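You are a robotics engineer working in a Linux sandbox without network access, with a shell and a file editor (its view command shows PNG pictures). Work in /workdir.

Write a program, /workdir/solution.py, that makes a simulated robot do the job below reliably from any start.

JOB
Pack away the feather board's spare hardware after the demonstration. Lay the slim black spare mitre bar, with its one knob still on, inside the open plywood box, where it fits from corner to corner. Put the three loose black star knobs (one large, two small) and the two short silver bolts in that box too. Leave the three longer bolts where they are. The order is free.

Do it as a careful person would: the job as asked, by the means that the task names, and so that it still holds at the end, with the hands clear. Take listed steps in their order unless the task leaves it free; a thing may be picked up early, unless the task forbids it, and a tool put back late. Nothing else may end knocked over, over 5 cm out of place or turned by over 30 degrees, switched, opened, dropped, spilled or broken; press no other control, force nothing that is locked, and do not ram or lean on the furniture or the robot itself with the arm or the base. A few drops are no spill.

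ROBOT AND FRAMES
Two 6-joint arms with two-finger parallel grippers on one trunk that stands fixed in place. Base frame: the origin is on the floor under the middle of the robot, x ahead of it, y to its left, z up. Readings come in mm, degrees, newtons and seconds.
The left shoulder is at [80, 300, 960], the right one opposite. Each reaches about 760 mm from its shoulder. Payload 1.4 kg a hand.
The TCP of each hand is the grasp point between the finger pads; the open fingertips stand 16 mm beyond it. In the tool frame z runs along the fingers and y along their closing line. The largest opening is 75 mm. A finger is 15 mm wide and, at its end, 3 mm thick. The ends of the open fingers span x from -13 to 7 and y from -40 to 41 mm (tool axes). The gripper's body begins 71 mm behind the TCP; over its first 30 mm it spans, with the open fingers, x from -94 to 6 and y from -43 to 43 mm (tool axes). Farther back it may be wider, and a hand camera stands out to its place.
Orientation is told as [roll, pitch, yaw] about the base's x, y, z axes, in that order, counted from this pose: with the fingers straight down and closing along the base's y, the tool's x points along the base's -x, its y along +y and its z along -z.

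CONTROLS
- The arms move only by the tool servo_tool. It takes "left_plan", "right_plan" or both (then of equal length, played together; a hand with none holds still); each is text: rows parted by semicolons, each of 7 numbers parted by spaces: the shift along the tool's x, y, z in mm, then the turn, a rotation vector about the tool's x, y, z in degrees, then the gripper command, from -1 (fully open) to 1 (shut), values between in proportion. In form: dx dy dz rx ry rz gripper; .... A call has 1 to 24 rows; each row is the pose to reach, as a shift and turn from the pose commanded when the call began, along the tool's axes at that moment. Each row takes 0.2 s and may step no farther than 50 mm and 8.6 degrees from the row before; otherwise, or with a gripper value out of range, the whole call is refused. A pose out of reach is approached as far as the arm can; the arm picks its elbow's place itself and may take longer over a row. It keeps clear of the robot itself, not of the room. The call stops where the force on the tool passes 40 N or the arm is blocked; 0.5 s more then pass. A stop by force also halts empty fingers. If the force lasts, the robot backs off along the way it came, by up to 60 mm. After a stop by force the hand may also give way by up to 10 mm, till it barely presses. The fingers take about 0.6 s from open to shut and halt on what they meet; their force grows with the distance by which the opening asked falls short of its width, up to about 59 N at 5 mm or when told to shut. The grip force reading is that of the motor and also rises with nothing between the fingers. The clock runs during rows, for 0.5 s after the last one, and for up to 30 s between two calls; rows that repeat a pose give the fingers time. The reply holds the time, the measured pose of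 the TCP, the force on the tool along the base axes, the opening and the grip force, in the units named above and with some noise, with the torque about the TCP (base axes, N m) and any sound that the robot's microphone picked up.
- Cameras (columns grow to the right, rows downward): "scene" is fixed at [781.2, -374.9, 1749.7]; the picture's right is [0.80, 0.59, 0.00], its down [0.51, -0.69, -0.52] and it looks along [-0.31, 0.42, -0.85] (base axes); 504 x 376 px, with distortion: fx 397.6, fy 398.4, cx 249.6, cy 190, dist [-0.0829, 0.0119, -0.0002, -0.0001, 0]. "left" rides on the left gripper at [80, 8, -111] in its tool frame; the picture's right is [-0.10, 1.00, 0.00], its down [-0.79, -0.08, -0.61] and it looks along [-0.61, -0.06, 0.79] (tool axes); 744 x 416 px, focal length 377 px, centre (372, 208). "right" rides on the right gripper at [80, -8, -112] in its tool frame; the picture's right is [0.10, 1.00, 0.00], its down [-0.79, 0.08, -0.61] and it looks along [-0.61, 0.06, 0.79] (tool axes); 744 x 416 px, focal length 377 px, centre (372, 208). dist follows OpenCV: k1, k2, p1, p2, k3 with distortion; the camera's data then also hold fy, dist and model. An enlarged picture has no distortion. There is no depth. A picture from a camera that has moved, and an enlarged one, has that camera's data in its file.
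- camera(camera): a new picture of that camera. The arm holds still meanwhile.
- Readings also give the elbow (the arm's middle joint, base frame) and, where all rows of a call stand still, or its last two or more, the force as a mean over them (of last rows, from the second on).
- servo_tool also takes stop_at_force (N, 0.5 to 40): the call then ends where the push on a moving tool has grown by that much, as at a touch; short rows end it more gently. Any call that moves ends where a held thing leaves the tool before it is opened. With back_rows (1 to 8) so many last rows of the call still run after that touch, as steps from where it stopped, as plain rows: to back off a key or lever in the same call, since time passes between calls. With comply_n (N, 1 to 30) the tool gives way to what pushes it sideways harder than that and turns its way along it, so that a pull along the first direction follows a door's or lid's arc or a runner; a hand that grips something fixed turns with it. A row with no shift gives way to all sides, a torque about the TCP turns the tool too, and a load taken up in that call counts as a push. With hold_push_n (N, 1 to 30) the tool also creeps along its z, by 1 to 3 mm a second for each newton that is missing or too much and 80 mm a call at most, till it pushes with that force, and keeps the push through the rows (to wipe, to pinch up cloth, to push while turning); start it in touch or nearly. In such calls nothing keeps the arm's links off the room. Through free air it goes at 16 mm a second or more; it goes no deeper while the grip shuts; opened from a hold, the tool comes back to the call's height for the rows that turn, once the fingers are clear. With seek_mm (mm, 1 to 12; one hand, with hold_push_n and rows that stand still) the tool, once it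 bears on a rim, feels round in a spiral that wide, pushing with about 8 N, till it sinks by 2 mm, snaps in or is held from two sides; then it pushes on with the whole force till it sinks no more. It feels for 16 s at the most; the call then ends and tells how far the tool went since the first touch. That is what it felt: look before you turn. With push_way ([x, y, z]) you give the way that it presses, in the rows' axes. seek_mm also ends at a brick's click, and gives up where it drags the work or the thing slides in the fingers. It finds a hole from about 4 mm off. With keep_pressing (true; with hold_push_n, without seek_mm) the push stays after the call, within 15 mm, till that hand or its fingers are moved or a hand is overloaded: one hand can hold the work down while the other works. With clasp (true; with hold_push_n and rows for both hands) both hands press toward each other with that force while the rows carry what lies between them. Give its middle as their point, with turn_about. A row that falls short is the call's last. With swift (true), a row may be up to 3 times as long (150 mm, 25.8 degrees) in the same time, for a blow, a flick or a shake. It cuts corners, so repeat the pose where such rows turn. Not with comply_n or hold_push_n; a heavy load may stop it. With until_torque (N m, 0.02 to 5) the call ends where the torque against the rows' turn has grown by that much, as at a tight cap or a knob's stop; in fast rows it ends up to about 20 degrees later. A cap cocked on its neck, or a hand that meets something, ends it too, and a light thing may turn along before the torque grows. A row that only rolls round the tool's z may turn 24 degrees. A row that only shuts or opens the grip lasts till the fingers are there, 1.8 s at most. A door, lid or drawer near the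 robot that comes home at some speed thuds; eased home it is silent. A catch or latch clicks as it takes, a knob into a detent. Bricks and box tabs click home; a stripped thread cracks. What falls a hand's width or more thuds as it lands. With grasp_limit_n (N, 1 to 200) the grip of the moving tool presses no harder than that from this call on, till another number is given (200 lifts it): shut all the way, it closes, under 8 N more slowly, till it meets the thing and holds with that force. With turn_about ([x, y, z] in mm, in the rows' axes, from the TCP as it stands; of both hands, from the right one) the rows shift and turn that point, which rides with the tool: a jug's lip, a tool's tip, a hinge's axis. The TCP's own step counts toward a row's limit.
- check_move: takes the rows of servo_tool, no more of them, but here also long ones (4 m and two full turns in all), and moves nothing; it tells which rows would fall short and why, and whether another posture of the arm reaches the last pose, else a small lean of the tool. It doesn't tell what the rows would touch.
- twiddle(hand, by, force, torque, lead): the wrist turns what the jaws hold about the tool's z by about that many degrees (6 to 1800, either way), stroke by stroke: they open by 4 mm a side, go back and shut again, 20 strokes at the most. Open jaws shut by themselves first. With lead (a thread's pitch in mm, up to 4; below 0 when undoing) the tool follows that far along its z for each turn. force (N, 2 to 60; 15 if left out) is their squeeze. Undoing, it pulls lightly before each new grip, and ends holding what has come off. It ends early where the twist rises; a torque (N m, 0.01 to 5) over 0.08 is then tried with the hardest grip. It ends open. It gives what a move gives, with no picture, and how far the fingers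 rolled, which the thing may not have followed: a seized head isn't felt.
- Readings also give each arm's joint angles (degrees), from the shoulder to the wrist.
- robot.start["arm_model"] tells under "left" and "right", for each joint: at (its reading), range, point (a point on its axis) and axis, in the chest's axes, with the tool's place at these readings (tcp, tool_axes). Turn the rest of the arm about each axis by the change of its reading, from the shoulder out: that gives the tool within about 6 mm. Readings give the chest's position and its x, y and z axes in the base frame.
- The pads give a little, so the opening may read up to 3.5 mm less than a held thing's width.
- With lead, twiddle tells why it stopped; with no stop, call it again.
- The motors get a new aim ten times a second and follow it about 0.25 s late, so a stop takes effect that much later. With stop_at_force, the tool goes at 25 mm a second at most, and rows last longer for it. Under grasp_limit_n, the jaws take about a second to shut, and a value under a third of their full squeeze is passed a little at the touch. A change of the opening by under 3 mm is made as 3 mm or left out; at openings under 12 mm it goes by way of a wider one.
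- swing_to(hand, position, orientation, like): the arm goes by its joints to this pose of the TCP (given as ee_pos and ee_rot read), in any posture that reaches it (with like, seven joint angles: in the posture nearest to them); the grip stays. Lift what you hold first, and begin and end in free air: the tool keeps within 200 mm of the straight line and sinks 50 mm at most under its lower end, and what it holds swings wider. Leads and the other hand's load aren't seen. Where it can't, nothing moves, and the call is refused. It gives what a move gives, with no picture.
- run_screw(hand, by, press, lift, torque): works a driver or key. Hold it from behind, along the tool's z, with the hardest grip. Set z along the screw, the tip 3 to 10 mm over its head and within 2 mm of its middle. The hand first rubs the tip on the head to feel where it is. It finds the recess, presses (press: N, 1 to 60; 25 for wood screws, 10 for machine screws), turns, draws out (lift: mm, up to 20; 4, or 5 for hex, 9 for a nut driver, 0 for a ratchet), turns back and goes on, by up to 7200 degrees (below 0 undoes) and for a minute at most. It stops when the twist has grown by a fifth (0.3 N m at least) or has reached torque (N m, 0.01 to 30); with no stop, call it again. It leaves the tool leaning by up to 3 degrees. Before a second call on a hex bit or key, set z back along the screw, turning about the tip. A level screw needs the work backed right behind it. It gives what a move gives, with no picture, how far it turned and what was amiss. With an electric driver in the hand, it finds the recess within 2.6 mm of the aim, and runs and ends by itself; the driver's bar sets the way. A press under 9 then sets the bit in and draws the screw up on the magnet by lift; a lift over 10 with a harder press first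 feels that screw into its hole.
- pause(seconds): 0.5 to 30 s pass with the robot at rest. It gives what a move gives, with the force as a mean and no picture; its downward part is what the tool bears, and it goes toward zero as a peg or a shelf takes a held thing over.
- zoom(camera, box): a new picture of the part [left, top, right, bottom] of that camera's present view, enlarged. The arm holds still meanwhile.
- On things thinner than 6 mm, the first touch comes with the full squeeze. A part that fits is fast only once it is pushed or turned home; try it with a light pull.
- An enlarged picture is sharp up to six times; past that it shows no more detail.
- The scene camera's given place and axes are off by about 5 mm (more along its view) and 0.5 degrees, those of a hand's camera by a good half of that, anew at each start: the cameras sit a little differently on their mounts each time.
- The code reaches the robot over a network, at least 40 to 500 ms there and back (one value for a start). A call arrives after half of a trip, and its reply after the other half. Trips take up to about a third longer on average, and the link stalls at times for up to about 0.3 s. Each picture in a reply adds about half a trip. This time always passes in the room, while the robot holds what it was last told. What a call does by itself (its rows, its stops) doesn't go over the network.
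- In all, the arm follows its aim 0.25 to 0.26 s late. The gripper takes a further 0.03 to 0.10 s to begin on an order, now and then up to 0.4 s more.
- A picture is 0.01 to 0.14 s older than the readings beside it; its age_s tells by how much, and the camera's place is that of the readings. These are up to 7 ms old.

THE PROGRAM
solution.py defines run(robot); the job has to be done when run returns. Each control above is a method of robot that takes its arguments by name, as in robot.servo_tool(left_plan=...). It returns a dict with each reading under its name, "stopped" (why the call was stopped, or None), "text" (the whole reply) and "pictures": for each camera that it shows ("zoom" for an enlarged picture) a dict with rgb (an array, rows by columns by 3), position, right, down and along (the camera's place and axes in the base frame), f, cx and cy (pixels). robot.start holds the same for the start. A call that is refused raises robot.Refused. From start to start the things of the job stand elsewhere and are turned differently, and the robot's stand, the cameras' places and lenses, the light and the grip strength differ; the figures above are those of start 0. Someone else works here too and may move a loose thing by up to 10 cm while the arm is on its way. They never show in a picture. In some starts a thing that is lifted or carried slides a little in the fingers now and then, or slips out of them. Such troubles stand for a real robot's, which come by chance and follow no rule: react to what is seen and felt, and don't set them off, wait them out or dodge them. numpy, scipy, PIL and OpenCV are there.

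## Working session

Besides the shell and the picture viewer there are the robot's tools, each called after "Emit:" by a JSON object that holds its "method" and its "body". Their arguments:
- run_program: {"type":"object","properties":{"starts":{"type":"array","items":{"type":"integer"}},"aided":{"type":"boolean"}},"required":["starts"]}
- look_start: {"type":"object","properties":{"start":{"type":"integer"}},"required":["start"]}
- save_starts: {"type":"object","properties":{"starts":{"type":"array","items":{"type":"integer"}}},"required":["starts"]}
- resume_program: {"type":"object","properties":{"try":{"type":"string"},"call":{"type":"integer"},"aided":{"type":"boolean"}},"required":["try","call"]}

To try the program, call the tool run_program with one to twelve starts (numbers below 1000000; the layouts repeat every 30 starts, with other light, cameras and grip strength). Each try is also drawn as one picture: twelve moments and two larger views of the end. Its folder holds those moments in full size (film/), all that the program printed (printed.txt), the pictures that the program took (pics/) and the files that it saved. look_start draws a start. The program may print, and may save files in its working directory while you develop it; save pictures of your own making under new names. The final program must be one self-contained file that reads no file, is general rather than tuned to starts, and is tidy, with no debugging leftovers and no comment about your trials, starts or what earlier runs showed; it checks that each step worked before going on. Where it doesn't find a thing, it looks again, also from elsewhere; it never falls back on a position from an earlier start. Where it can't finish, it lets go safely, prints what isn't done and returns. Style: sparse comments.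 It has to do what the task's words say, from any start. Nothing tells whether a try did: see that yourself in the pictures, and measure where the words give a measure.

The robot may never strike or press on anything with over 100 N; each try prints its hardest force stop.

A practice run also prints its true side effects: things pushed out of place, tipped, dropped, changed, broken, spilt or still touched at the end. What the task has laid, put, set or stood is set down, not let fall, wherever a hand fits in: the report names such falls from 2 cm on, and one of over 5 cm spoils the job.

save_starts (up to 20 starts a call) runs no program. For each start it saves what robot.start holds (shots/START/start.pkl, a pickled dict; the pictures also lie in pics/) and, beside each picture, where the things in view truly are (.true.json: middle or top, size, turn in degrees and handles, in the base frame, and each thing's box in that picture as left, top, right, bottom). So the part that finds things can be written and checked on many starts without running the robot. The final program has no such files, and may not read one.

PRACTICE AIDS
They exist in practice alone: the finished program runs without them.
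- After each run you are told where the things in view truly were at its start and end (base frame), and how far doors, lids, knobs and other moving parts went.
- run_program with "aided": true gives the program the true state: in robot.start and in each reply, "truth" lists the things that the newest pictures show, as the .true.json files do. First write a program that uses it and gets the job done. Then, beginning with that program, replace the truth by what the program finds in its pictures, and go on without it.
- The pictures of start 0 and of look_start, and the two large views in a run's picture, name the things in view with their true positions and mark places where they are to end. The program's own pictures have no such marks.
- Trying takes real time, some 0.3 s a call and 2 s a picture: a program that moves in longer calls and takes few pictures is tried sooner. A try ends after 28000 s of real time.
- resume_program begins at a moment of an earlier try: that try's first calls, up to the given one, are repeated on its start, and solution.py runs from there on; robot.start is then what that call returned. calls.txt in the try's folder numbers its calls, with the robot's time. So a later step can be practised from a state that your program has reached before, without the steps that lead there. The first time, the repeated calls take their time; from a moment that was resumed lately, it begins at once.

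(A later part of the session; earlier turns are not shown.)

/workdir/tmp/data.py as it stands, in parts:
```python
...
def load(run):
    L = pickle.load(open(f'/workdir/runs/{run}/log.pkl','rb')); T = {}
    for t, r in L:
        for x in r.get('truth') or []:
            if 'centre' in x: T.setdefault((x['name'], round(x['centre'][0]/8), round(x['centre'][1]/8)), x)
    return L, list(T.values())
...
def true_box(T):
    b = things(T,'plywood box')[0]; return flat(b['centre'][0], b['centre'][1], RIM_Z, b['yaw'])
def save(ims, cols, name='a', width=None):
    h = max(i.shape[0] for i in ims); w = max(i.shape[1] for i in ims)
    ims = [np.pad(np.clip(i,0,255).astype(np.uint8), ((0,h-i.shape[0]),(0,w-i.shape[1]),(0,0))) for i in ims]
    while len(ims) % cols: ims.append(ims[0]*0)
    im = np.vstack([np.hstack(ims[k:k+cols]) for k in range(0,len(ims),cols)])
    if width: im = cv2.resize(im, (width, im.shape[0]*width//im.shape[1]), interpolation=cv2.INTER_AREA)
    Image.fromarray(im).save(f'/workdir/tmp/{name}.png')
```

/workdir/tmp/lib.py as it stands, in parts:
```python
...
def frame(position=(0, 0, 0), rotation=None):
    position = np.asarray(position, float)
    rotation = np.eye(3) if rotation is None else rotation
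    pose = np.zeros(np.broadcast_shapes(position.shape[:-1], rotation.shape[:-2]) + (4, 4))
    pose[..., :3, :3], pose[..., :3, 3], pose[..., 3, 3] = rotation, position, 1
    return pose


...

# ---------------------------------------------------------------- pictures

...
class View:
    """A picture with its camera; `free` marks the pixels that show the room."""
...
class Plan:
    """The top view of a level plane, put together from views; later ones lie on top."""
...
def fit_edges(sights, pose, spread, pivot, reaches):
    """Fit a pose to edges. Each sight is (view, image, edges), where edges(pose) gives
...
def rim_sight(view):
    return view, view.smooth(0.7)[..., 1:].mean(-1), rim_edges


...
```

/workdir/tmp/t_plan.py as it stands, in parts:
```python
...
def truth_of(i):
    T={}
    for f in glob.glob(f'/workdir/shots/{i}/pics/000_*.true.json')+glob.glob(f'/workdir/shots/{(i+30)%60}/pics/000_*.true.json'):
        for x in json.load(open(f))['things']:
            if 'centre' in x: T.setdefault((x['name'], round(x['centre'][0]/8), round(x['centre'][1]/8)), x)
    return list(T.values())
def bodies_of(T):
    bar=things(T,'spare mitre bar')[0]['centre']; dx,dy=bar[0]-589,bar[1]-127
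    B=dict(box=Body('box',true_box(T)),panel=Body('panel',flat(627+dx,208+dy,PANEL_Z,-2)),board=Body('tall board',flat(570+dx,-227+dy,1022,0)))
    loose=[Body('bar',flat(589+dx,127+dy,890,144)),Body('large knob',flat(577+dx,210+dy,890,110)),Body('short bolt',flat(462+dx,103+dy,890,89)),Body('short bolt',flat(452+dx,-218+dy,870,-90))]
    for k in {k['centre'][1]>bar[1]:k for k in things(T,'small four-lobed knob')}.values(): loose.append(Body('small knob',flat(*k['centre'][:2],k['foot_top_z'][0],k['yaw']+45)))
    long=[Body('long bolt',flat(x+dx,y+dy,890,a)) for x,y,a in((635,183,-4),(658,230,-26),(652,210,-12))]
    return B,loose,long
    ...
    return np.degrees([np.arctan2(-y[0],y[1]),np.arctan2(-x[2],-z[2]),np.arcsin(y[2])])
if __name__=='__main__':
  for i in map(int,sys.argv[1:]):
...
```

Emit:
{"method": "run_program", "body": {"starts": [0,2,3,4,6,7,8,9,11,12,14,22], "aided": true}}

```text
start 0: the program ran to its end; ended at 10 s after 16 calls; force stops 0; side effects: none; picture: runs/010_start0/film.png
truly, at the start (base frame, mm): spare mitre bar middle [589.0, 127.0, 918.0], turned 144.0 degrees; plywood box top [510.0, -70.0, 875.0], turned 90.0 degrees; large star knob middle [577.0, 210.0, 905.0], turned 110.0 degrees; plywood box middle [510.0, -70.0, 901.0], turned 90.0 degrees; small four-lobed knob middle [458.0, -330.0, 883.0], turned 56.0 degrees; small four-lobed knob middle [589.0, 298.0, 903.0], turned 71.0 degrees; short hex bolt middle [462.0, 103.0, 894.0], turned 179.0 degrees; short hex bolt middle [452.0, -218.0, 874.0], turned -180.0 degrees; threaded star knob middle [518.0, 178.0, 918.0], turned 144.0 degrees; fence lock lever middle [277.0, 438.0, 772.0], turned to -0.0 degrees (shut 0.0, open 70.0); tall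 board far knob middle [570.0, -227.0, 1013.0], turned to 0.0 degrees (shut 0.0, open 270.0); walnut panel middle [627.0, 208.0, 880.0], turned 88.0 degrees; hex bolt middle [635.0, 183.0, 894.0], turned -94.0 degrees; hex bolt middle [658.0, 230.0, 894.0], turned -116.0 degrees; hex bolt middle [652.0, 210.0, 894.0], turned -102.0 degrees; tall board comb middle [696.0, -262.0, 939.0], slid to 0.0 (shut 0.0, open 9.0)
truly, at the end (base frame, mm): spare mitre bar middle [589.0, 127.0, 918.0], turned 144.0 degrees; plywood box top [510.0, -70.0, 875.0], turned 90.0 degrees; large star knob middle [577.0, 210.0, 905.0], turned 110.0 degrees; plywood box middle [510.0, -70.0, 901.0], turned 90.0 degrees; small four-lobed knob middle [458.0, -330.0, 883.0], turned 56.0 degrees; small four-lobed knob middle [589.0, 298.0, 903.0], turned 71.0 degrees; short hex bolt middle [462.0, 103.0, 894.0], turned 179.0 degrees; short hex bolt middle [452.0, -218.0, 874.0], turned -180.0 degrees; fence lock lever middle [277.0, 438.0, 772.0], turned to -0.0 degrees (shut 0.0, open 70.0); tall board far knob middle [570.0, -227.0, 1013.0], turned to 0.0 degrees (shut 0.0, open 270.0); threaded star knob middle [518.0, 178.0, 918.0], turned 144.0 degrees; plywood board middle [594.0, 553.0, 879.0], turned 90.0 degrees; teal board fifth feather middle [515.0, 683.0, 880.0], turned to 0.0 degrees (shut 0.0, open 14.0); teal board fourth feather middle [539.0, 683.0, 880.0], turned to 0.0 degrees (shut 0.0, open 14.0); teal board third feather middle [563.0, 683.0, 880.0], turned to 0.0 degrees (shut 0.0, open 14.0)
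truly, parts that move: fence lock lever turns from 0 (shut) to 70 (open) degrees: -0 at the start, -0 to -0 on the way, -0 at the end; tall board far knob turns from 0 (shut) to 270 (open) degrees: 0 at the start, 0 to 0 on the way, 0 at the end; tall board comb slides from 0 (shut) to 9 (open) mm: 0 at the start, 0 to 0 on the way, 0 at the end; hold-down arm turns from 0 (shut) to 60 (open) degrees: -0 at the start, -0 to -0 on the way, -0 at the end; tall board near knob turns from 0 (shut) to 270 (open) degrees: 0 at the start, 0 to 0 on the way, 0 at the end; teal board fifth feather turns from 0 (shut) to 14 (open) degrees: 0 at the start, 0 to 0 on the way, 0 at the end; teal board fourth feather turns from 0 (shut) to 14 (open) degrees: 0 at the start, 0 to 0 on the way, 0 at the end; teal board third feather turns from 0 (shut) to 14 (open) degrees: 0 at the start, 0 to 0 on the way, 0 at the end

start 2: the program ran to its end; ended at 13 s after 16 calls; force stops 0; side effects: none; picture: runs/010_start2/film.png
truly, at the start (base frame, mm): spare mitre bar middle [589.0, 177.0, 918.0], turned 144.0 degrees; plywood box top [550.0, -17.0, 875.0], turned -92.0 degrees; large star knob middle [577.0, 260.0, 905.0], turned 110.0 degrees; plywood box middle [550.0, -17.0, 901.0], turned -92.0 degrees; small four-lobed knob middle [588.0, -307.0, 883.0], turned -29.0 degrees; small four-lobed knob middle [579.0, 342.0, 903.0], turned -19.0 degrees; short hex bolt middle [462.0, 153.0, 894.0], turned 179.0 degrees; short hex bolt middle [452.0, -168.0, 874.0], turned -180.0 degrees; fence lock lever middle [277.0, 488.0, 772.0], turned to -0.0 degrees (shut 0.0, open 70.0); threaded star knob middle [518.0, 228.0, 918.0], turned 144.0 degrees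; tall board far knob middle [570.0, -177.0, 1013.0], turned to 0.0 degrees (shut 0.0, open 270.0); tall board comb middle [696.0, -212.0, 939.0], slid to 0.0 (shut 0.0, open 9.0); walnut panel middle [627.0, 258.0, 880.0], turned 88.0 degrees; tall black feather board middle [697.0, -177.0, 944.0], turned -180.0 degrees; hex bolt middle [635.0, 233.0, 894.0], turned -94.0 degrees; hold-down arm middle [672.0, -179.0, 1041.0], turned to -0.0 degrees (shut 0.0, open 60.0)
truly, at the end (base frame, mm): spare mitre bar middle [589.0, 177.0, 918.0], turned 144.0 degrees; plywood box top [550.0, -17.0, 875.0], turned -92.0 degrees; large star knob middle [577.0, 260.0, 905.0], turned 110.0 degrees; plywood box middle [550.0, -17.0, 901.0], turned -92.0 degrees; small four-lobed knob middle [588.0, -307.0, 883.0], turned -29.0 degrees; small four-lobed knob middle [579.0, 342.0, 903.0], turned -19.0 degrees; short hex bolt middle [462.0, 153.0, 894.0], turned 179.0 degrees; short hex bolt middle [452.0, -168.0, 874.0], turned -180.0 degrees; fence lock lever middle [277.0, 488.0, 772.0], turned to -0.0 degrees (shut 0.0, open 70.0); threaded star knob middle [518.0, 228.0, 918.0], turned 144.0 degrees; tall board far knob middle [570.0, -177.0, 1013.0], turned to 0.0 degrees (shut 0.0, open 270.0); plywood board middle [594.0, 603.0, 879.0], turned 90.0 degrees; teal board fifth feather middle [515.0, 733.0, 880.0], turned to 0.0 degrees (shut 0.0, open 14.0); walnut panel middle [627.0, 258.0, 880.0], turned 88.0 degrees; teal board fourth feather middle [539.0, 733.0, 880.0], turned to 0.0 degrees (shut 0.0, open 14.0)
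truly, parts that move: fence lock lever turns from 0 (shut) to 70 (open) degrees: -0 at the start, -0 to -0 on the way, -0 at the end; tall board far knob turns from 0 (shut) to 270 (open) degrees: 0 at the start, 0 to 0 on the way, 0 at the end; tall board comb slides from 0 (shut) to 9 (open) mm: 0 at the start, 0 to 0 on the way, 0 at the end; hold-down arm turns from 0 (shut) to 60 (open) degrees: -0 at the start, -0 to -0 on the way, -0 at the end; tall board near knob turns from 0 (shut) to 270 (open) degrees: 0 at the start, 0 to 0 on the way, 0 at the end; teal board fifth feather turns from 0 (shut) to 14 (open) degrees: 0 at the start, 0 to 0 on the way, 0 at the end; teal board fourth feather turns from 0 (shut) to 14 (open) degrees: 0 at the start, 0 to 0 on the way, 0 at the end

start 3: the program ran to its end; ended at 10 s after 13 calls; force stops 0; side effects: none; picture: runs/010_start3/film.png
truly, at the start (base frame, mm): spare mitre bar middle [589.0, 177.0, 918.0], turned 144.0 degrees; plywood box top [510.0, -20.0, 875.0], turned 90.0 degrees; large star knob middle [577.0, 260.0, 905.0], turned 110.0 degrees; plywood box middle [510.0, -20.0, 901.0], turned 90.0 degrees; small four-lobed knob middle [480.0, -346.0, 883.0], turned -64.0 degrees; small four-lobed knob middle [557.0, 359.0, 903.0], turned 119.0 degrees; short hex bolt middle [462.0, 153.0, 894.0], turned 179.0 degrees; short hex bolt middle [452.0, -168.0, 874.0], turned -180.0 degrees; threaded star knob middle [518.0, 228.0, 918.0], turned 144.0 degrees; walnut panel middle [627.0, 258.0, 880.0], turned 88.0 degrees; tall board far knob middle [570.0, -177.0, 1013.0], turned to 0.0 degrees (shut 0.0, open 270.0); hex bolt middle [635.0, 233.0, 894.0], turned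 -94.0 degrees; hex bolt middle [652.0, 260.0, 894.0], turned -102.0 degrees; hex bolt middle [658.0, 280.0, 894.0], turned -116.0 degrees; tall board comb middle [696.0, -212.0, 939.0], slid to 0.0 (shut 0.0, open 9.0); tall board side knob middle [675.0, -154.0, 930.0], turned to 0.0 degrees (shut 0.0, open 270.0)
truly, at the end (base frame, mm): spare mitre bar middle [589.0, 177.0, 918.0], turned 144.0 degrees; plywood box top [510.0, -20.0, 875.0], turned 90.0 degrees; large star knob middle [577.0, 260.0, 905.0], turned 110.0 degrees; plywood box middle [510.0, -20.0, 901.0], turned 90.0 degrees; small four-lobed knob middle [480.0, -346.0, 883.0], turned -64.0 degrees; small four-lobed knob middle [557.0, 359.0, 903.0], turned 119.0 degrees; short hex bolt middle [462.0, 153.0, 894.0], turned 179.0 degrees; short hex bolt middle [452.0, -168.0, 874.0], turned -180.0 degrees; fence lock lever middle [277.0, 488.0, 772.0], turned to -0.0 degrees (shut 0.0, open 70.0); threaded star knob middle [518.0, 228.0, 918.0], turned 144.0 degrees; plywood board middle [594.0, 603.0, 879.0], turned 90.0 degrees; tall board far knob middle [570.0, -177.0, 1013.0], turned to 0.0 degrees (shut 0.0, open 270.0); teal board fifth feather middle [515.0, 733.0, 880.0], turned to 0.0 degrees (shut 0.0, open 14.0); teal board fourth feather middle [539.0, 733.0, 880.0], turned to 0.0 degrees (shut 0.0, open 14.0); walnut panel middle [627.0, 258.0, 880.0], turned 88.0 degrees
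truly, parts that move: tall board far knob turns from 0 (shut) to 270 (open) degrees: 0 at the start, 0 to 0 on the way, 0 at the end; tall board comb slides from 0 (shut) to 9 (open) mm: 0 at the start, 0 to 0 on the way, 0 at the end; tall board side knob turns from 0 (shut) to 270 (open) degrees: 0 at the start, 0 to 0 on the way, 0 at the end; hold-down arm turns from 0 (shut) to 60 (open) degrees: -0 at the start, -0 to -0 on the way, -0 at the end; tall board near knob turns from 0 (shut) to 270 (open) degrees: 0 at the start, 0 to 0 on the way, 0 at the end; teal board fifth feather turns from 0 (shut) to 14 (open) degrees: 0 at the start, 0 to 0 on the way, 0 at the end; teal board fourth feather turns from 0 (shut) to 14 (open) degrees: 0 at the start, 0 to 0 on the way, 0 at the end; fence lock lever turns from 0 (shut) to 70 (open) degrees: -0 at the start, -0 to -0 on the way, -0 at the end

start 4: the program ran to its end; ended at 10 s after 16 calls; force stops 0; side effects: none; picture: runs/010_start4/film.png
truly, at the start (base frame, mm): spare mitre bar middle [589.0, 127.0, 918.0], turned 144.0 degrees; plywood box top [591.0, -73.0, 875.0], turned 176.0 degrees; large star knob middle [577.0, 210.0, 905.0], turned 110.0 degrees; plywood box middle [591.0, -73.0, 901.0], turned 176.0 degrees; small four-lobed knob middle [514.0, -377.0, 883.0], turned 109.0 degrees; small four-lobed knob middle [575.0, 297.0, 903.0], turned 89.0 degrees; short hex bolt middle [462.0, 103.0, 894.0], turned 179.0 degrees; short hex bolt middle [452.0, -218.0, 874.0], turned -180.0 degrees; threaded star knob middle [518.0, 178.0, 918.0], turned 144.0 degrees; fence lock lever middle [277.0, 438.0, 772.0], turned to -0.0 degrees (shut 0.0, open 70.0);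 tall board far knob middle [570.0, -227.0, 1013.0], turned to 0.0 degrees (shut 0.0, open 270.0); walnut panel middle [627.0, 208.0, 880.0], turned 88.0 degrees; hex bolt middle [635.0, 183.0, 894.0], turned -94.0 degrees; hex bolt middle [658.0, 230.0, 894.0], turned -116.0 degrees; hex bolt middle [652.0, 210.0, 894.0], turned -102.0 degrees; tall board side knob middle [675.0, -204.0, 930.0], turned to 0.0 degrees (shut 0.0, open 270.0)
truly, at the end (base frame, mm): spare mitre bar middle [589.0, 127.0, 918.0], turned 144.0 degrees; plywood box top [591.0, -73.0, 875.0], turned 176.0 degrees; large star knob middle [577.0, 210.0, 905.0], turned 110.0 degrees; plywood box middle [591.0, -73.0, 901.0], turned 176.0 degrees; small four-lobed knob middle [514.0, -377.0, 883.0], turned 109.0 degrees; small four-lobed knob middle [575.0, 297.0, 903.0], turned 89.0 degrees; short hex bolt middle [462.0, 103.0, 894.0], turned 179.0 degrees; short hex bolt middle [452.0, -218.0, 874.0], turned -180.0 degrees; fence lock lever middle [277.0, 438.0, 772.0], turned to -0.0 degrees (shut 0.0, open 70.0); tall board far knob middle [570.0, -227.0, 1013.0], turned to 0.0 degrees (shut 0.0, open 270.0); threaded star knob middle [518.0, 178.0, 918.0], turned 144.0 degrees; plywood board middle [594.0, 553.0, 879.0], turned 90.0 degrees
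truly, parts that move: fence lock lever turns from 0 (shut) to 70 (open) degrees: -0 at the start, -0 to -0 on the way, -0 at the end; tall board far knob turns from 0 (shut) to 270 (open) degrees: 0 at the start, 0 to 0 on the way, 0 at the end; tall board side knob turns from 0 (shut) to 270 (open) degrees: 0 at the start, 0 to 0 on the way, 0 at the end; tall board comb slides from 0 (shut) to 9 (open) mm: 0 at the start, 0 to 0 on the way, 0 at the end; hold-down arm turns from 0 (shut) to 60 (open) degrees: -0 at the start, -0 to -0 on the way, -0 at the end; tall board near knob turns from 0 (shut) to 270 (open) degrees: 0 at the start, 0 to 0 on the way, 0 at the end

start 6: the program ran to its end; ended at 10 s after 13 calls; force stops 0; side effects: none; picture: runs/010_start6/film.png
truly, at the start (base frame, mm): spare mitre bar middle [589.0, 177.0, 918.0], turned 144.0 degrees; plywood box top [528.0, -8.0, 875.0], turned 176.0 degrees; large star knob middle [577.0, 260.0, 905.0], turned 110.0 degrees; plywood box middle [528.0, -8.0, 901.0], turned 176.0 degrees; small four-lobed knob middle [486.0, -314.0, 883.0], turned 13.0 degrees; small four-lobed knob middle [510.0, 330.0, 903.0], turned 3.0 degrees; short hex bolt middle [462.0, 153.0, 894.0], turned 179.0 degrees; short hex bolt middle [452.0, -168.0, 874.0], turned -180.0 degrees; fence lock lever middle [277.0, 488.0, 772.0], turned to -0.0 degrees (shut 0.0, open 70.0); threaded star knob middle [518.0, 228.0, 918.0], turned 144.0 degrees; tall board far knob middle [570.0, -177.0, 1013.0], turned to 0.0 degrees (shut 0.0, open 270.0); tall board comb middle [696.0, -212.0, 939.0], slid to 0.0 (shut 0.0, open 9.0); tall board side knob middle [675.0, -154.0, 930.0], turned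 to 0.0 degrees (shut 0.0, open 270.0); walnut panel middle [627.0, 258.0, 880.0], turned 88.0 degrees; tall black feather board middle [697.0, -177.0, 944.0], turned -180.0 degrees; hold-down arm middle [672.0, -179.0, 1041.0], turned to -0.0 degrees (shut 0.0, open 60.0)
truly, at the end (base frame, mm): spare mitre bar middle [589.0, 177.0, 918.0], turned 144.0 degrees; plywood box top [528.0, -8.0, 875.0], turned 176.0 degrees; large star knob middle [577.0, 260.0, 905.0], turned 110.0 degrees; plywood box middle [528.0, -8.0, 901.0], turned 176.0 degrees; small four-lobed knob middle [486.0, -314.0, 883.0], turned 13.0 degrees; small four-lobed knob middle [510.0, 330.0, 903.0], turned 3.0 degrees; short hex bolt middle [462.0, 153.0, 894.0], turned 179.0 degrees; short hex bolt middle [452.0, -168.0, 874.0], turned -180.0 degrees; fence lock lever middle [277.0, 488.0, 772.0], turned to -0.0 degrees (shut 0.0, open 70.0); threaded star knob middle [518.0, 228.0, 918.0], turned 144.0 degrees; tall board far knob middle [570.0, -177.0, 1013.0], turned to 0.0 degrees (shut 0.0, open 270.0); plywood board middle [594.0, 603.0, 879.0], turned 90.0 degrees; walnut panel middle [627.0, 258.0, 880.0], turned 88.0 degrees
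truly, parts that move: fence lock lever turns from 0 (shut) to 70 (open) degrees: -0 at the start, -0 to -0 on the way, -0 at the end; tall board far knob turns from 0 (shut) to 270 (open) degrees: 0 at the start, 0 to 0 on the way, 0 at the end; tall board comb slides from 0 (shut) to 9 (open) mm: 0 at the start, 0 to 0 on the way, 0 at the end; tall board side knob turns from 0 (shut) to 270 (open) degrees: 0 at the start, 0 to 0 on the way, 0 at the end; hold-down arm turns from 0 (shut) to 60 (open) degrees: -0 at the start, -0 to -0 on the way, -0 at the end; tall board near knob turns from 0 (shut) to 270 (open) degrees: 0 at the start, 0 to 0 on the way, 0 at the end

start 7: the program ran to its end; ended at 13 s after 13 calls; force stops 0; side effects: none; picture: runs/010_start7/film.png
truly, at the start (base frame, mm): spare mitre bar middle [639.0, 227.0, 918.0], turned 144.0 degrees; plywood box top [551.0, 34.0, 875.0], turned -171.0 degrees; large star knob middle [627.0, 310.0, 905.0], turned 110.0 degrees; plywood box middle [551.0, 34.0, 901.0], turned -171.0 degrees; small four-lobed knob middle [551.0, -180.0, 883.0], turned -28.0 degrees; small four-lobed knob middle [511.0, 394.0, 903.0], turned -140.0 degrees; short hex bolt middle [512.0, 203.0, 894.0], turned 179.0 degrees; short hex bolt middle [502.0, -118.0, 874.0], turned -180.0 degrees; threaded star knob middle [568.0, 278.0, 918.0], turned 144.0 degrees; fence lock lever middle [327.0, 538.0, 772.0], turned to -0.0 degrees (shut 0.0, open 70.0); walnut panel middle [677.0, 308.0, 880.0], turned 88.0 degrees; hex bolt middle [685.0, 283.0, 894.0], turned -94.0 degrees; tall board far knob middle [620.0, -127.0, 1013.0], turned to 0.0 degrees (shut 0.0, open 270.0); hex bolt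 middle [702.0, 310.0, 894.0], turned -102.0 degrees; hex bolt middle [708.0, 330.0, 894.0], turned -116.0 degrees; tall board comb middle [746.0, -162.0, 939.0], slid to 0.0 (shut 0.0, open 9.0)
truly, at the end (base frame, mm): spare mitre bar middle [639.0, 227.0, 918.0], turned 144.0 degrees; plywood box top [551.0, 34.0, 875.0], turned -171.0 degrees; large star knob middle [627.0, 310.0, 905.0], turned 110.0 degrees; plywood box middle [551.0, 34.0, 901.0], turned -171.0 degrees; small four-lobed knob middle [551.0, -180.0, 883.0], turned -28.0 degrees; small four-lobed knob middle [511.0, 394.0, 903.0], turned -140.0 degrees; short hex bolt middle [512.0, 203.0, 894.0], turned 179.0 degrees; short hex bolt middle [502.0, -118.0, 874.0], turned -180.0 degrees; fence lock lever middle [327.0, 538.0, 772.0], turned to -0.0 degrees (shut 0.0, open 70.0); threaded star knob middle [568.0, 278.0, 918.0], turned 144.0 degrees
truly, parts that move: fence lock lever turns from 0 (shut) to 70 (open) degrees: -0 at the start, -0 to -0 on the way, -0 at the end; tall board far knob turns from 0 (shut) to 270 (open) degrees: 0 at the start, 0 to 0 on the way, 0 at the end; tall board comb slides from 0 (shut) to 9 (open) mm: 0 at the start, 0 to 0 on the way, 0 at the end; tall board side knob turns from 0 (shut) to 270 (open) degrees: 0 at the start, 0 to 0 on the way, 0 at the end; hold-down arm turns from 0 (shut) to 60 (open) degrees: -0 at the start, -0 to -0 on the way, -0 at the end

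start 8: the program ran to its end; ended at 10 s after 15 calls; force stops 0; side effects: none; picture: runs/010_start8/film.png
truly, at the start (base frame, mm): spare mitre bar middle [639.0, 127.0, 918.0], turned 144.0 degrees; plywood box top [608.0, -63.0, 875.0], turned -88.0 degrees; large star knob middle [627.0, 210.0, 905.0], turned 110.0 degrees; plywood box middle [608.0, -63.0, 901.0], turned -88.0 degrees; small four-lobed knob middle [628.0, -335.0, 883.0], turned 156.0 degrees; small four-lobed knob middle [570.0, 309.0, 903.0], turned 30.0 degrees; short hex bolt middle [512.0, 103.0, 894.0], turned 179.0 degrees; short hex bolt middle [502.0, -218.0, 874.0], turned -180.0 degrees; threaded star knob middle [568.0, 178.0, 918.0], turned 144.0 degrees; tall board far knob middle [620.0, -227.0, 1013.0], turned to 0.0 degrees (shut 0.0, open 270.0); walnut panel middle [677.0, 208.0, 880.0], turned 88.0 degrees; hex bolt middle [685.0, 183.0, 894.0], turned -94.0 degrees; hex bolt middle [708.0, 230.0, 894.0], turned -116.0 degrees; hex bolt middle [702.0, 210.0, 894.0], turned -102.0 degrees; plywood board middle [644.0, 553.0, 879.0], turned 90.0 degrees; tall board comb middle [746.0, -262.0, 939.0], slid to 0.0 (shut 0.0, open 9.0)
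truly, at the end (base frame, mm): spare mitre bar middle [639.0, 127.0, 918.0], turned 144.0 degrees; plywood box top [608.0, -63.0, 875.0], turned -88.0 degrees; large star knob middle [627.0, 210.0, 905.0], turned 110.0 degrees; plywood box middle [608.0, -63.0, 901.0], turned -88.0 degrees; small four-lobed knob middle [628.0, -335.0, 883.0], turned 156.0 degrees; small four-lobed knob middle [570.0, 309.0, 903.0], turned 30.0 degrees; short hex bolt middle [512.0, 103.0, 894.0], turned 179.0 degrees; short hex bolt middle [502.0, -218.0, 874.0], turned -180.0 degrees; fence lock lever middle [327.0, 438.0, 772.0], turned to -0.0 degrees (shut 0.0, open 70.0); tall board far knob middle [620.0, -227.0, 1013.0], turned to 0.0 degrees (shut 0.0, open 270.0); threaded star knob middle [568.0, 178.0, 918.0], turned 144.0 degrees; teal board fifth feather middle [565.0, 683.0, 880.0], turned to 0.0 degrees (shut 0.0, open 14.0); plywood board middle [644.0, 553.0, 879.0], turned 90.0 degrees
truly, parts that move: tall board far knob turns from 0 (shut) to 270 (open) degrees: 0 at the start, 0 to 0 on the way, 0 at the end; tall board comb slides from 0 (shut) to 9 (open) mm: 0 at the start, 0 to 0 on the way, 0 at the end; hold-down arm turns from 0 (shut) to 60 (open) degrees: -0 at the start, -0 to -0 on the way, -0 at the end; teal board fifth feather turns from 0 (shut) to 14 (open) degrees: 0 at the start, 0 to 0 on the way, 0 at the end; tall board near knob turns from 0 (shut) to 270 (open) degrees: 0 at the start, 0 to 0 on the way, 0 at the end; fence lock lever turns from 0 (shut) to 70 (open) degrees: -0 at the start, -0 to -0 on the way, -0 at the end

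start 9: the program ran to its end; ended at 12 s after 15 calls; force stops 0; side effects: none; picture: runs/010_start9/film.png
truly, at the start (base frame, mm): spare mitre bar middle [639.0, 177.0, 918.0], turned 144.0 degrees; plywood box top [623.0, -21.0, 875.0], turned -176.0 degrees; large star knob middle [627.0, 260.0, 905.0], turned 110.0 degrees; plywood box middle [623.0, -21.0, 901.0], turned -176.0 degrees; small four-lobed knob middle [522.0, -299.0, 883.0], turned -46.0 degrees; small four-lobed knob middle [547.0, 320.0, 903.0], turned 152.0 degrees; short hex bolt middle [512.0, 153.0, 894.0], turned 179.0 degrees; short hex bolt middle [502.0, -168.0, 874.0], turned -180.0 degrees; threaded star knob middle [568.0, 228.0, 918.0], turned 144.0 degrees; walnut panel middle [677.0, 258.0, 880.0], turned 88.0 degrees; tall board far knob middle [620.0, -177.0, 1013.0], turned to 0.0 degrees (shut 0.0, open 270.0); hex bolt middle [685.0, 233.0, 894.0], turned -94.0 degrees; hex bolt middle [702.0, 260.0, 894.0], turned -102.0 degrees; hex bolt middle [708.0, 280.0, 894.0], turned -116.0 degrees; tall board side knob middle [725.0, -154.0, 930.0], turned to 0.0 degrees (shut 0.0, open 270.0); tall board comb middle [746.0, -212.0, 939.0], slid to 0.0 (shut 0.0, open 9.0)
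truly, at the end (base frame, mm): spare mitre bar middle [639.0, 177.0, 918.0], turned 144.0 degrees; plywood box top [623.0, -21.0, 875.0], turned -176.0 degrees; large star knob middle [627.0, 260.0, 905.0], turned 110.0 degrees; plywood box middle [623.0, -21.0, 901.0], turned -176.0 degrees; small four-lobed knob middle [522.0, -299.0, 883.0], turned -46.0 degrees; small four-lobed knob middle [547.0, 320.0, 903.0], turned 152.0 degrees; short hex bolt middle [512.0, 153.0, 894.0], turned 179.0 degrees; short hex bolt middle [502.0, -168.0, 874.0], turned -180.0 degrees; threaded star knob middle [568.0, 228.0, 918.0], turned 144.0 degrees
truly, parts that move: tall board far knob turns from 0 (shut) to 270 (open) degrees: 0 at the start, 0 to 0 on the way, 0 at the end; tall board side knob turns from 0 (shut) to 270 (open) degrees: 0 at the start, 0 to 0 on the way, 0 at the end; tall board comb slides from 0 (shut) to 9 (open) mm: 0 at the start, 0 to 0 on the way, 0 at the end; hold-down arm turns from 0 (shut) to 60 (open) degrees: -0 at the start, -0 to -0 on the way, -0 at the end; tall board near knob turns from 0 (shut) to 270 (open) degrees: 0 at the start, 0 to 0 on the way, 0 at the end; fence lock lever turns from 0 (shut) to 70 (open) degrees: -0 at the start, -0 to -0 on the way, -0 at the end

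start 11: the program ran to its end; ended at 15 s after 18 calls; force stops 0; side effects: none; picture: runs/010_start11/film.png
truly, at the start (base frame, mm): spare mitre bar middle [589.0, 177.0, 918.0], turned 144.0 degrees; plywood box top [510.0, -20.0, 875.0], turned 90.0 degrees; large star knob middle [577.0, 260.0, 905.0], turned 110.0 degrees; plywood box middle [510.0, -20.0, 901.0], turned 90.0 degrees; small four-lobed knob middle [597.0, -313.0, 883.0], turned -143.0 degrees; small four-lobed knob middle [560.0, 334.0, 903.0], turned 89.0 degrees; short hex bolt middle [462.0, 153.0, 894.0], turned 179.0 degrees; short hex bolt middle [452.0, -168.0, 874.0], turned -180.0 degrees; fence lock lever middle [277.0, 488.0, 772.0], turned to -0.0 degrees (shut 0.0, open 70.0); threaded star knob middle [518.0, 228.0, 918.0], turned 144.0 degrees; tall board far knob middle [570.0, -177.0, 1013.0], turned to 0.0 degrees (shut 0.0, open 270.0); tall board comb middle [696.0, -212.0, 939.0], slid to 0.0 (shut 0.0, open 9.0); tall board side knob middle [675.0, -154.0, 930.0], turned to 0.0 degrees (shut 0.0, open 270.0); walnut panel middle [627.0, 258.0, 880.0], turned 88.0 degrees; tall black feather board middle [697.0, -177.0, 944.0], turned -180.0 degrees; hold-down arm middle [672.0, -179.0, 1041.0], turned to -0.0 degrees (shut 0.0, open 60.0)
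truly, at the end (base frame, mm): spare mitre bar middle [589.0, 177.0, 918.0], turned 144.0 degrees; plywood box top [510.0, -20.0, 875.0], turned 90.0 degrees; large star knob middle [577.0, 260.0, 905.0], turned 110.0 degrees; plywood box middle [510.0, -20.0, 901.0], turned 90.0 degrees; small four-lobed knob middle [597.0, -313.0, 883.0], turned -143.0 degrees; small four-lobed knob middle [560.0, 334.0, 903.0], turned 89.0 degrees; short hex bolt middle [462.0, 153.0, 894.0], turned 179.0 degrees; short hex bolt middle [452.0, -168.0, 874.0], turned -180.0 degrees; fence lock lever middle [277.0, 488.0, 772.0], turned to -0.0 degrees (shut 0.0, open 70.0); threaded star knob middle [518.0, 228.0, 918.0], turned 144.0 degrees; tall board far knob middle [570.0, -177.0, 1013.0], turned to 0.0 degrees (shut 0.0, open 270.0); plywood board middle [594.0, 603.0, 879.0], turned 90.0 degrees; walnut panel middle [627.0, 258.0, 880.0], turned 88.0 degrees
truly, parts that move: fence lock lever turns from 0 (shut) to 70 (open) degrees: -0 at the start, -0 to -0 on the way, -0 at the end; tall board far knob turns from 0 (shut) to 270 (open) degrees: 0 at the start, 0 to 0 on the way, 0 at the end; tall board comb slides from 0 (shut) to 9 (open) mm: 0 at the start, 0 to 0 on the way, 0 at the end; tall board side knob turns from 0 (shut) to 270 (open) degrees: 0 at the start, 0 to 0 on the way, 0 at the end; hold-down arm turns from 0 (shut) to 60 (open) degrees: -0 at the start, -0 to -0 on the way, -0 at the end; tall board near knob turns from 0 (shut) to 270 (open) degrees: 0 at the start, 0 to 0 on the way, 0 at the end

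start 12: the program ran to its end; ended at 13 s after 16 calls; force stops 0; side effects: none; picture: runs/010_start12/film.png
truly, at the start (base frame, mm): spare mitre bar middle [639.0, 127.0, 918.0], turned 144.0 degrees; plywood box top [579.0, -69.0, 875.0], turned -7.0 degrees; large star knob middle [627.0, 210.0, 905.0], turned 110.0 degrees; plywood box middle [579.0, -69.0, 901.0], turned -7.0 degrees; small four-lobed knob middle [603.0, -315.0, 883.0], turned -92.0 degrees; small four-lobed knob middle [503.0, 292.0, 903.0], turned -69.0 degrees; short hex bolt middle [512.0, 103.0, 894.0], turned 179.0 degrees; short hex bolt middle [502.0, -218.0, 874.0], turned -180.0 degrees; fence lock lever middle [327.0, 438.0, 772.0], turned to -0.0 degrees (shut 0.0, open 70.0); threaded star knob middle [568.0, 178.0, 918.0], turned 144.0 degrees; tall board far knob middle [620.0, -227.0, 1013.0], turned to 0.0 degrees (shut 0.0, open 270.0); walnut panel middle [677.0, 208.0, 880.0], turned 88.0 degrees; hex bolt middle [685.0, 183.0, 894.0], turned -94.0 degrees; hex bolt middle [708.0, 230.0, 894.0], turned -116.0 degrees; hex bolt middle [702.0, 210.0, 894.0], turned -102.0 degrees; plywood board middle [644.0, 553.0, 879.0], turned 90.0 degrees
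truly, at the end (base frame, mm): spare mitre bar middle [639.0, 127.0, 918.0], turned 144.0 degrees; plywood box top [579.0, -69.0, 875.0], turned -7.0 degrees; large star knob middle [627.0, 210.0, 905.0], turned 110.0 degrees; plywood box middle [579.0, -69.0, 901.0], turned -7.0 degrees; small four-lobed knob middle [603.0, -315.0, 883.0], turned -92.0 degrees; small four-lobed knob middle [503.0, 292.0, 903.0], turned -69.0 degrees; short hex bolt middle [512.0, 103.0, 894.0], turned 179.0 degrees; short hex bolt middle [502.0, -218.0, 874.0], turned -180.0 degrees; fence lock lever middle [327.0, 438.0, 772.0], turned to -0.0 degrees (shut 0.0, open 70.0); tall board far knob middle [620.0, -227.0, 1013.0], turned to 0.0 degrees (shut 0.0, open 270.0); threaded star knob middle [568.0, 178.0, 918.0], turned 144.0 degrees; teal board fifth feather middle [565.0, 683.0, 880.0], turned to 0.0 degrees (shut 0.0, open 14.0); plywood board middle [644.0, 553.0, 879.0], turned 90.0 degrees; teal board fourth feather middle [589.0, 683.0, 880.0], turned to 0.0 degrees (shut 0.0, open 14.0)
truly, parts that move: fence lock lever turns from 0 (shut) to 70 (open) degrees: -0 at the start, -0 to -0 on the way, -0 at the end; tall board far knob turns from 0 (shut) to 270 (open) degrees: 0 at the start, 0 to 0 on the way, 0 at the end; tall board comb slides from 0 (shut) to 9 (open) mm: 0 at the start, 0 to 0 on the way, 0 at the end; hold-down arm turns from 0 (shut) to 60 (open) degrees: -0 at the start, -0 to -0 on the way, -0 at the end; teal board fifth feather turns from 0 (shut) to 14 (open) degrees: 0 at the start, 0 to 0 on the way, 0 at the end; tall board near knob turns from 0 (shut) to 270 (open) degrees: 0 at the start, 0 to 0 on the way, 0 at the end; teal board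 fourth feather turns from 0 (shut) to 14 (open) degrees: 0 at the start, 0 to 0 on the way, 0 at the end

start 14: the program ran to its end; ended at 20 s after 16 calls; force stops 0; side effects: none; picture: runs/010_start14/film.png
truly, at the start (base frame, mm): spare mitre bar middle [589.0, 227.0, 918.0], turned 144.0 degrees; plywood box top [508.0, 49.0, 875.0], turned 175.0 degrees; large star knob middle [577.0, 310.0, 905.0], turned 110.0 degrees; plywood box middle [508.0, 49.0, 901.0], turned 175.0 degrees; small four-lobed knob middle [467.0, -237.0, 883.0], turned -20.0 degrees; small four-lobed knob middle [497.0, 401.0, 903.0], turned -174.0 degrees; short hex bolt middle [462.0, 203.0, 894.0], turned 179.0 degrees; short hex bolt middle [452.0, -118.0, 874.0], turned -180.0 degrees; threaded star knob middle [518.0, 278.0, 918.0], turned 144.0 degrees; tall board far knob middle [570.0, -127.0, 1013.0], turned to 0.0 degrees (shut 0.0, open 270.0); walnut panel middle [627.0, 308.0, 880.0], turned 88.0 degrees; tall board comb middle [696.0, -162.0, 939.0], slid to 0.0 (shut 0.0, open 9.0); hex bolt middle [635.0, 283.0, 894.0], turned -94.0 degrees; tall board side knob middle [675.0, -104.0, 930.0], turned to 0.0 degrees (shut 0.0, open 270.0); tall black feather board middle [697.0, -127.0, 944.0], turned -180.0 degrees; hex bolt middle [652.0, 310.0, 894.0], turned -102.0 degrees
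truly, at the end (base frame, mm): spare mitre bar middle [589.0, 227.0, 918.0], turned 144.0 degrees; plywood box top [508.0, 49.0, 875.0], turned 175.0 degrees; large star knob middle [577.0, 310.0, 905.0], turned 110.0 degrees; plywood box middle [508.0, 49.0, 901.0], turned 175.0 degrees; small four-lobed knob middle [467.0, -237.0, 883.0], turned -20.0 degrees; small four-lobed knob middle [497.0, 401.0, 903.0], turned -174.0 degrees; short hex bolt middle [462.0, 203.0, 894.0], turned 179.0 degrees; short hex bolt middle [452.0, -118.0, 874.0], turned -180.0 degrees; threaded star knob middle [518.0, 278.0, 918.0], turned 144.0 degrees; walnut panel middle [627.0, 308.0, 880.0], turned 88.0 degrees; plywood board middle [594.0, 653.0, 879.0], turned 90.0 degrees; hex bolt middle [635.0, 283.0, 894.0], turned -94.0 degrees; tall board far knob middle [570.0, -127.0, 1013.0], turned to 0.0 degrees (shut 0.0, open 270.0); hex bolt middle [658.0, 330.0, 894.0], turned -116.0 degrees; hex bolt middle [652.0, 310.0, 894.0], turned -102.0 degrees
truly, parts that move: tall board far knob turns from 0 (shut) to 270 (open) degrees: 0 at the start, 0 to 0 on the way, 0 at the end; tall board comb slides from 0 (shut) to 9 (open) mm: 0 at the start, 0 to 0 on the way, 0 at the end; tall board side knob turns from 0 (shut) to 270 (open) degrees: 0 at the start, 0 to 0 on the way, 0 at the end; hold-down arm turns from 0 (shut) to 60 (open) degrees: -0 at the start, -0 to -0 on the way, -0 at the end; tall board near knob turns from 0 (shut) to 270 (open) degrees: 0 at the start, 0 to 0 on the way, 0 at the end

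start 22: the program ran to its end; ended at 10 s after 13 calls; force stops 0; side effects: none; picture: runs/010_start22/film.png
truly, at the start (base frame, mm): spare mitre bar middle [639.0, 177.0, 918.0], turned 144.0 degrees; large star knob middle [627.0, 260.0, 905.0], turned 110.0 degrees; plywood box middle [577.0, -31.0, 901.0], turned -11.0 degrees; small four-lobed knob middle [625.0, -275.0, 883.0], turned -57.0 degrees; small four-lobed knob middle [494.0, 261.0, 903.0], turned 80.0 degrees; short hex bolt middle [512.0, 153.0, 894.0], turned 179.0 degrees; short hex bolt middle [502.0, -168.0, 874.0], turned -180.0 degrees; threaded star knob middle [568.0, 228.0, 918.0], turned 144.0 degrees; walnut panel middle [677.0, 258.0, 880.0], turned 88.0 degrees; tall board far knob middle [620.0, -177.0, 1013.0], turned to 0.0 degrees (shut 0.0, open 270.0); hex bolt middle [685.0, 233.0, 894.0], turned -94.0 degrees; hex bolt middle [702.0, 260.0, 894.0], turned -102.0 degrees; hex bolt middle [708.0, 280.0, 894.0], turned -116.0 degrees; tall board comb middle [746.0, -212.0, 939.0], slid to 0.0 (shut 0.0, open 9.0); tall black feather board middle [747.0, -177.0, 944.0], turned -180.0 degrees; hold-down arm middle [722.0, -179.0, 1041.0], turned to -0.0 degrees (shut 0.0, open 60.0)
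truly, at the end (base frame, mm): spare mitre bar middle [639.0, 177.0, 918.0], turned 144.0 degrees; large star knob middle [627.0, 260.0, 905.0], turned 110.0 degrees; plywood box middle [577.0, -31.0, 901.0], turned -11.0 degrees; small four-lobed knob middle [625.0, -275.0, 883.0], turned -57.0 degrees; small four-lobed knob middle [494.0, 261.0, 903.0], turned 80.0 degrees; short hex bolt middle [512.0, 153.0, 894.0], turned 179.0 degrees; short hex bolt middle [502.0, -168.0, 874.0], turned -180.0 degrees; fence lock lever middle [327.0, 488.0, 772.0], turned to -0.0 degrees (shut 0.0, open 70.0); threaded star knob middle [568.0, 228.0, 918.0], turned 144.0 degrees; tall board far knob middle [620.0, -177.0, 1013.0], turned to 0.0 degrees (shut 0.0, open 270.0)
truly, parts that move: tall board far knob turns from 0 (shut) to 270 (open) degrees: 0 at the start, 0 to 0 on the way, 0 at the end; tall board comb slides from 0 (shut) to 9 (open) mm: 0 at the start, 0 to 0 on the way, 0 at the end; hold-down arm turns from 0 (shut) to 60 (open) degrees: -0 at the start, -0 to -0 on the way, -0 at the end; tall board near knob turns from 0 (shut) to 270 (open) degrees: 0 at the start, 0 to 0 on the way, 0 at the end; fence lock lever turns from 0 (shut) to 70 (open) degrees: -0 at the start, -0 to -0 on the way, -0 at the end
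```

```bash
cd /workdir; cat runs/010_start{0,2,3}/notes.txt
cat > tmp/scenes.py <<'E'
from data import *
from t_plan import truth_of, bodies_of
def scene_sets():
    out=[]
    for d in sorted(glob.glob('/workdir/runs/010_start*')+glob.glob('/workdir/runs/008_start*')):
        L=pickle.load(open(d+'/log.pkl','rb')); n=int(d.split('start')[1])
        pics=[e[-1]['pictures'] for e in L[1:] if e[-1].get('pictures') and (e[0] in('camera','zoom') or e[0].startswith('scene'))]
        wide=[View(p['scene']) for p in pics if 'scene' in p and 'zoom' not in p][0]; tiles=[View(p['zoom']) for p in pics if 'zoom' in p]
        T=truth_of(n); tb=true_box(T)
        p,_,_=fit_edges([rim_sight(wide)],tb,np.array([20,20,20,.4,.4,1]),tb[:3,3],(6,4,3,2)); cor=frame(tb[:3,3]-p[:3,3])
        for v in [wide]+tiles: v.pose=cor@v.pose
        out.append((n,wide,tiles,T))
    return out
if __name__=='__main__':
    S=scene_sets(); pickle.dump(S,open('/workdir/tmp/scenes.pkl','wb'))
    ims=[]
    for n,wide,tiles,T in S:
        B,_,_=bodies_of(T); k=B['board'].place
        p=Plan([wide]+tiles,890,np.array([-180,330,-230,650])+np.repeat(k[:2],2),1.6); im=(255*(p.rgb/255)**.7).astype(np.uint8).transpose(1,0,2)[::-1,::-1].copy()
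        cv2.putText(im,f'{n} {len(tiles)}',(5,20),0,.7,(255,255,0),2); ims.append(im)
    save(ims[:12],3)
E
python3 tmp/scenes.py
```

```text
up [-1.1 -0.3 -1.4  0.1  0.3 -0.1]
park [1.  0.6 1.  0.2 0.  0.1]
again [-0.   0.6  0.5  0.3  0.  -0. ] [-0.2 -0.2  0.1  0.  -0.4 -0.1]
up [ 0.4 -0.   1.4 -0.  -0.2 -0. ]
park [-0.1  0.2 -0.9 -0.1  0.   0.4]
again [-1.  -0.1  0.   0.   0.2 -0.3] [ 0.   0.1 -0.   0.1 -0.1  0.3]
up [-0.4  0.5 -0.3  0.   0.3  0. ]
park [ 0.1  0.8 -0.2  0.3 -0.2  0.1]
again [-0.3 -0.3  0.2 -0.1 -0.2 -0. ] [ 0.1 -0.  -0.2  0.2  0.2  0. ]
up [-0.9 -0.7 -3.3  0.   0.3 -0. ]
park [ 0.4 -0.2  4.3 -0.3 -0.3  0.2]
again [-1.   0.4 -1.   0.2 -0.  -0. ] [ 0.1  0.1 -0.2  0.   0.2  0.1]
up [-0.7  1.2 -2.2 -0.   0.6  0.2]
park [ 0.9 -0.9  2.2  0.5 -0.7  0.1]
again [ 0.1  0.6 -0.7 -0.   0.2 -0.5] [-0.3  0.  -0.   0.1 -0.1  0. ]
up [-0.8 -0.  -1.8 -0.   0.5  0. ]
park [ 2.9 -1.8  0.2 -0.4 -0.5  0.1]
again [-2.   1.3 -0.7  0.3  0.6 -0.1] [-0.1 -0.2 -0.  -0.  -0.1 -0. ]
```

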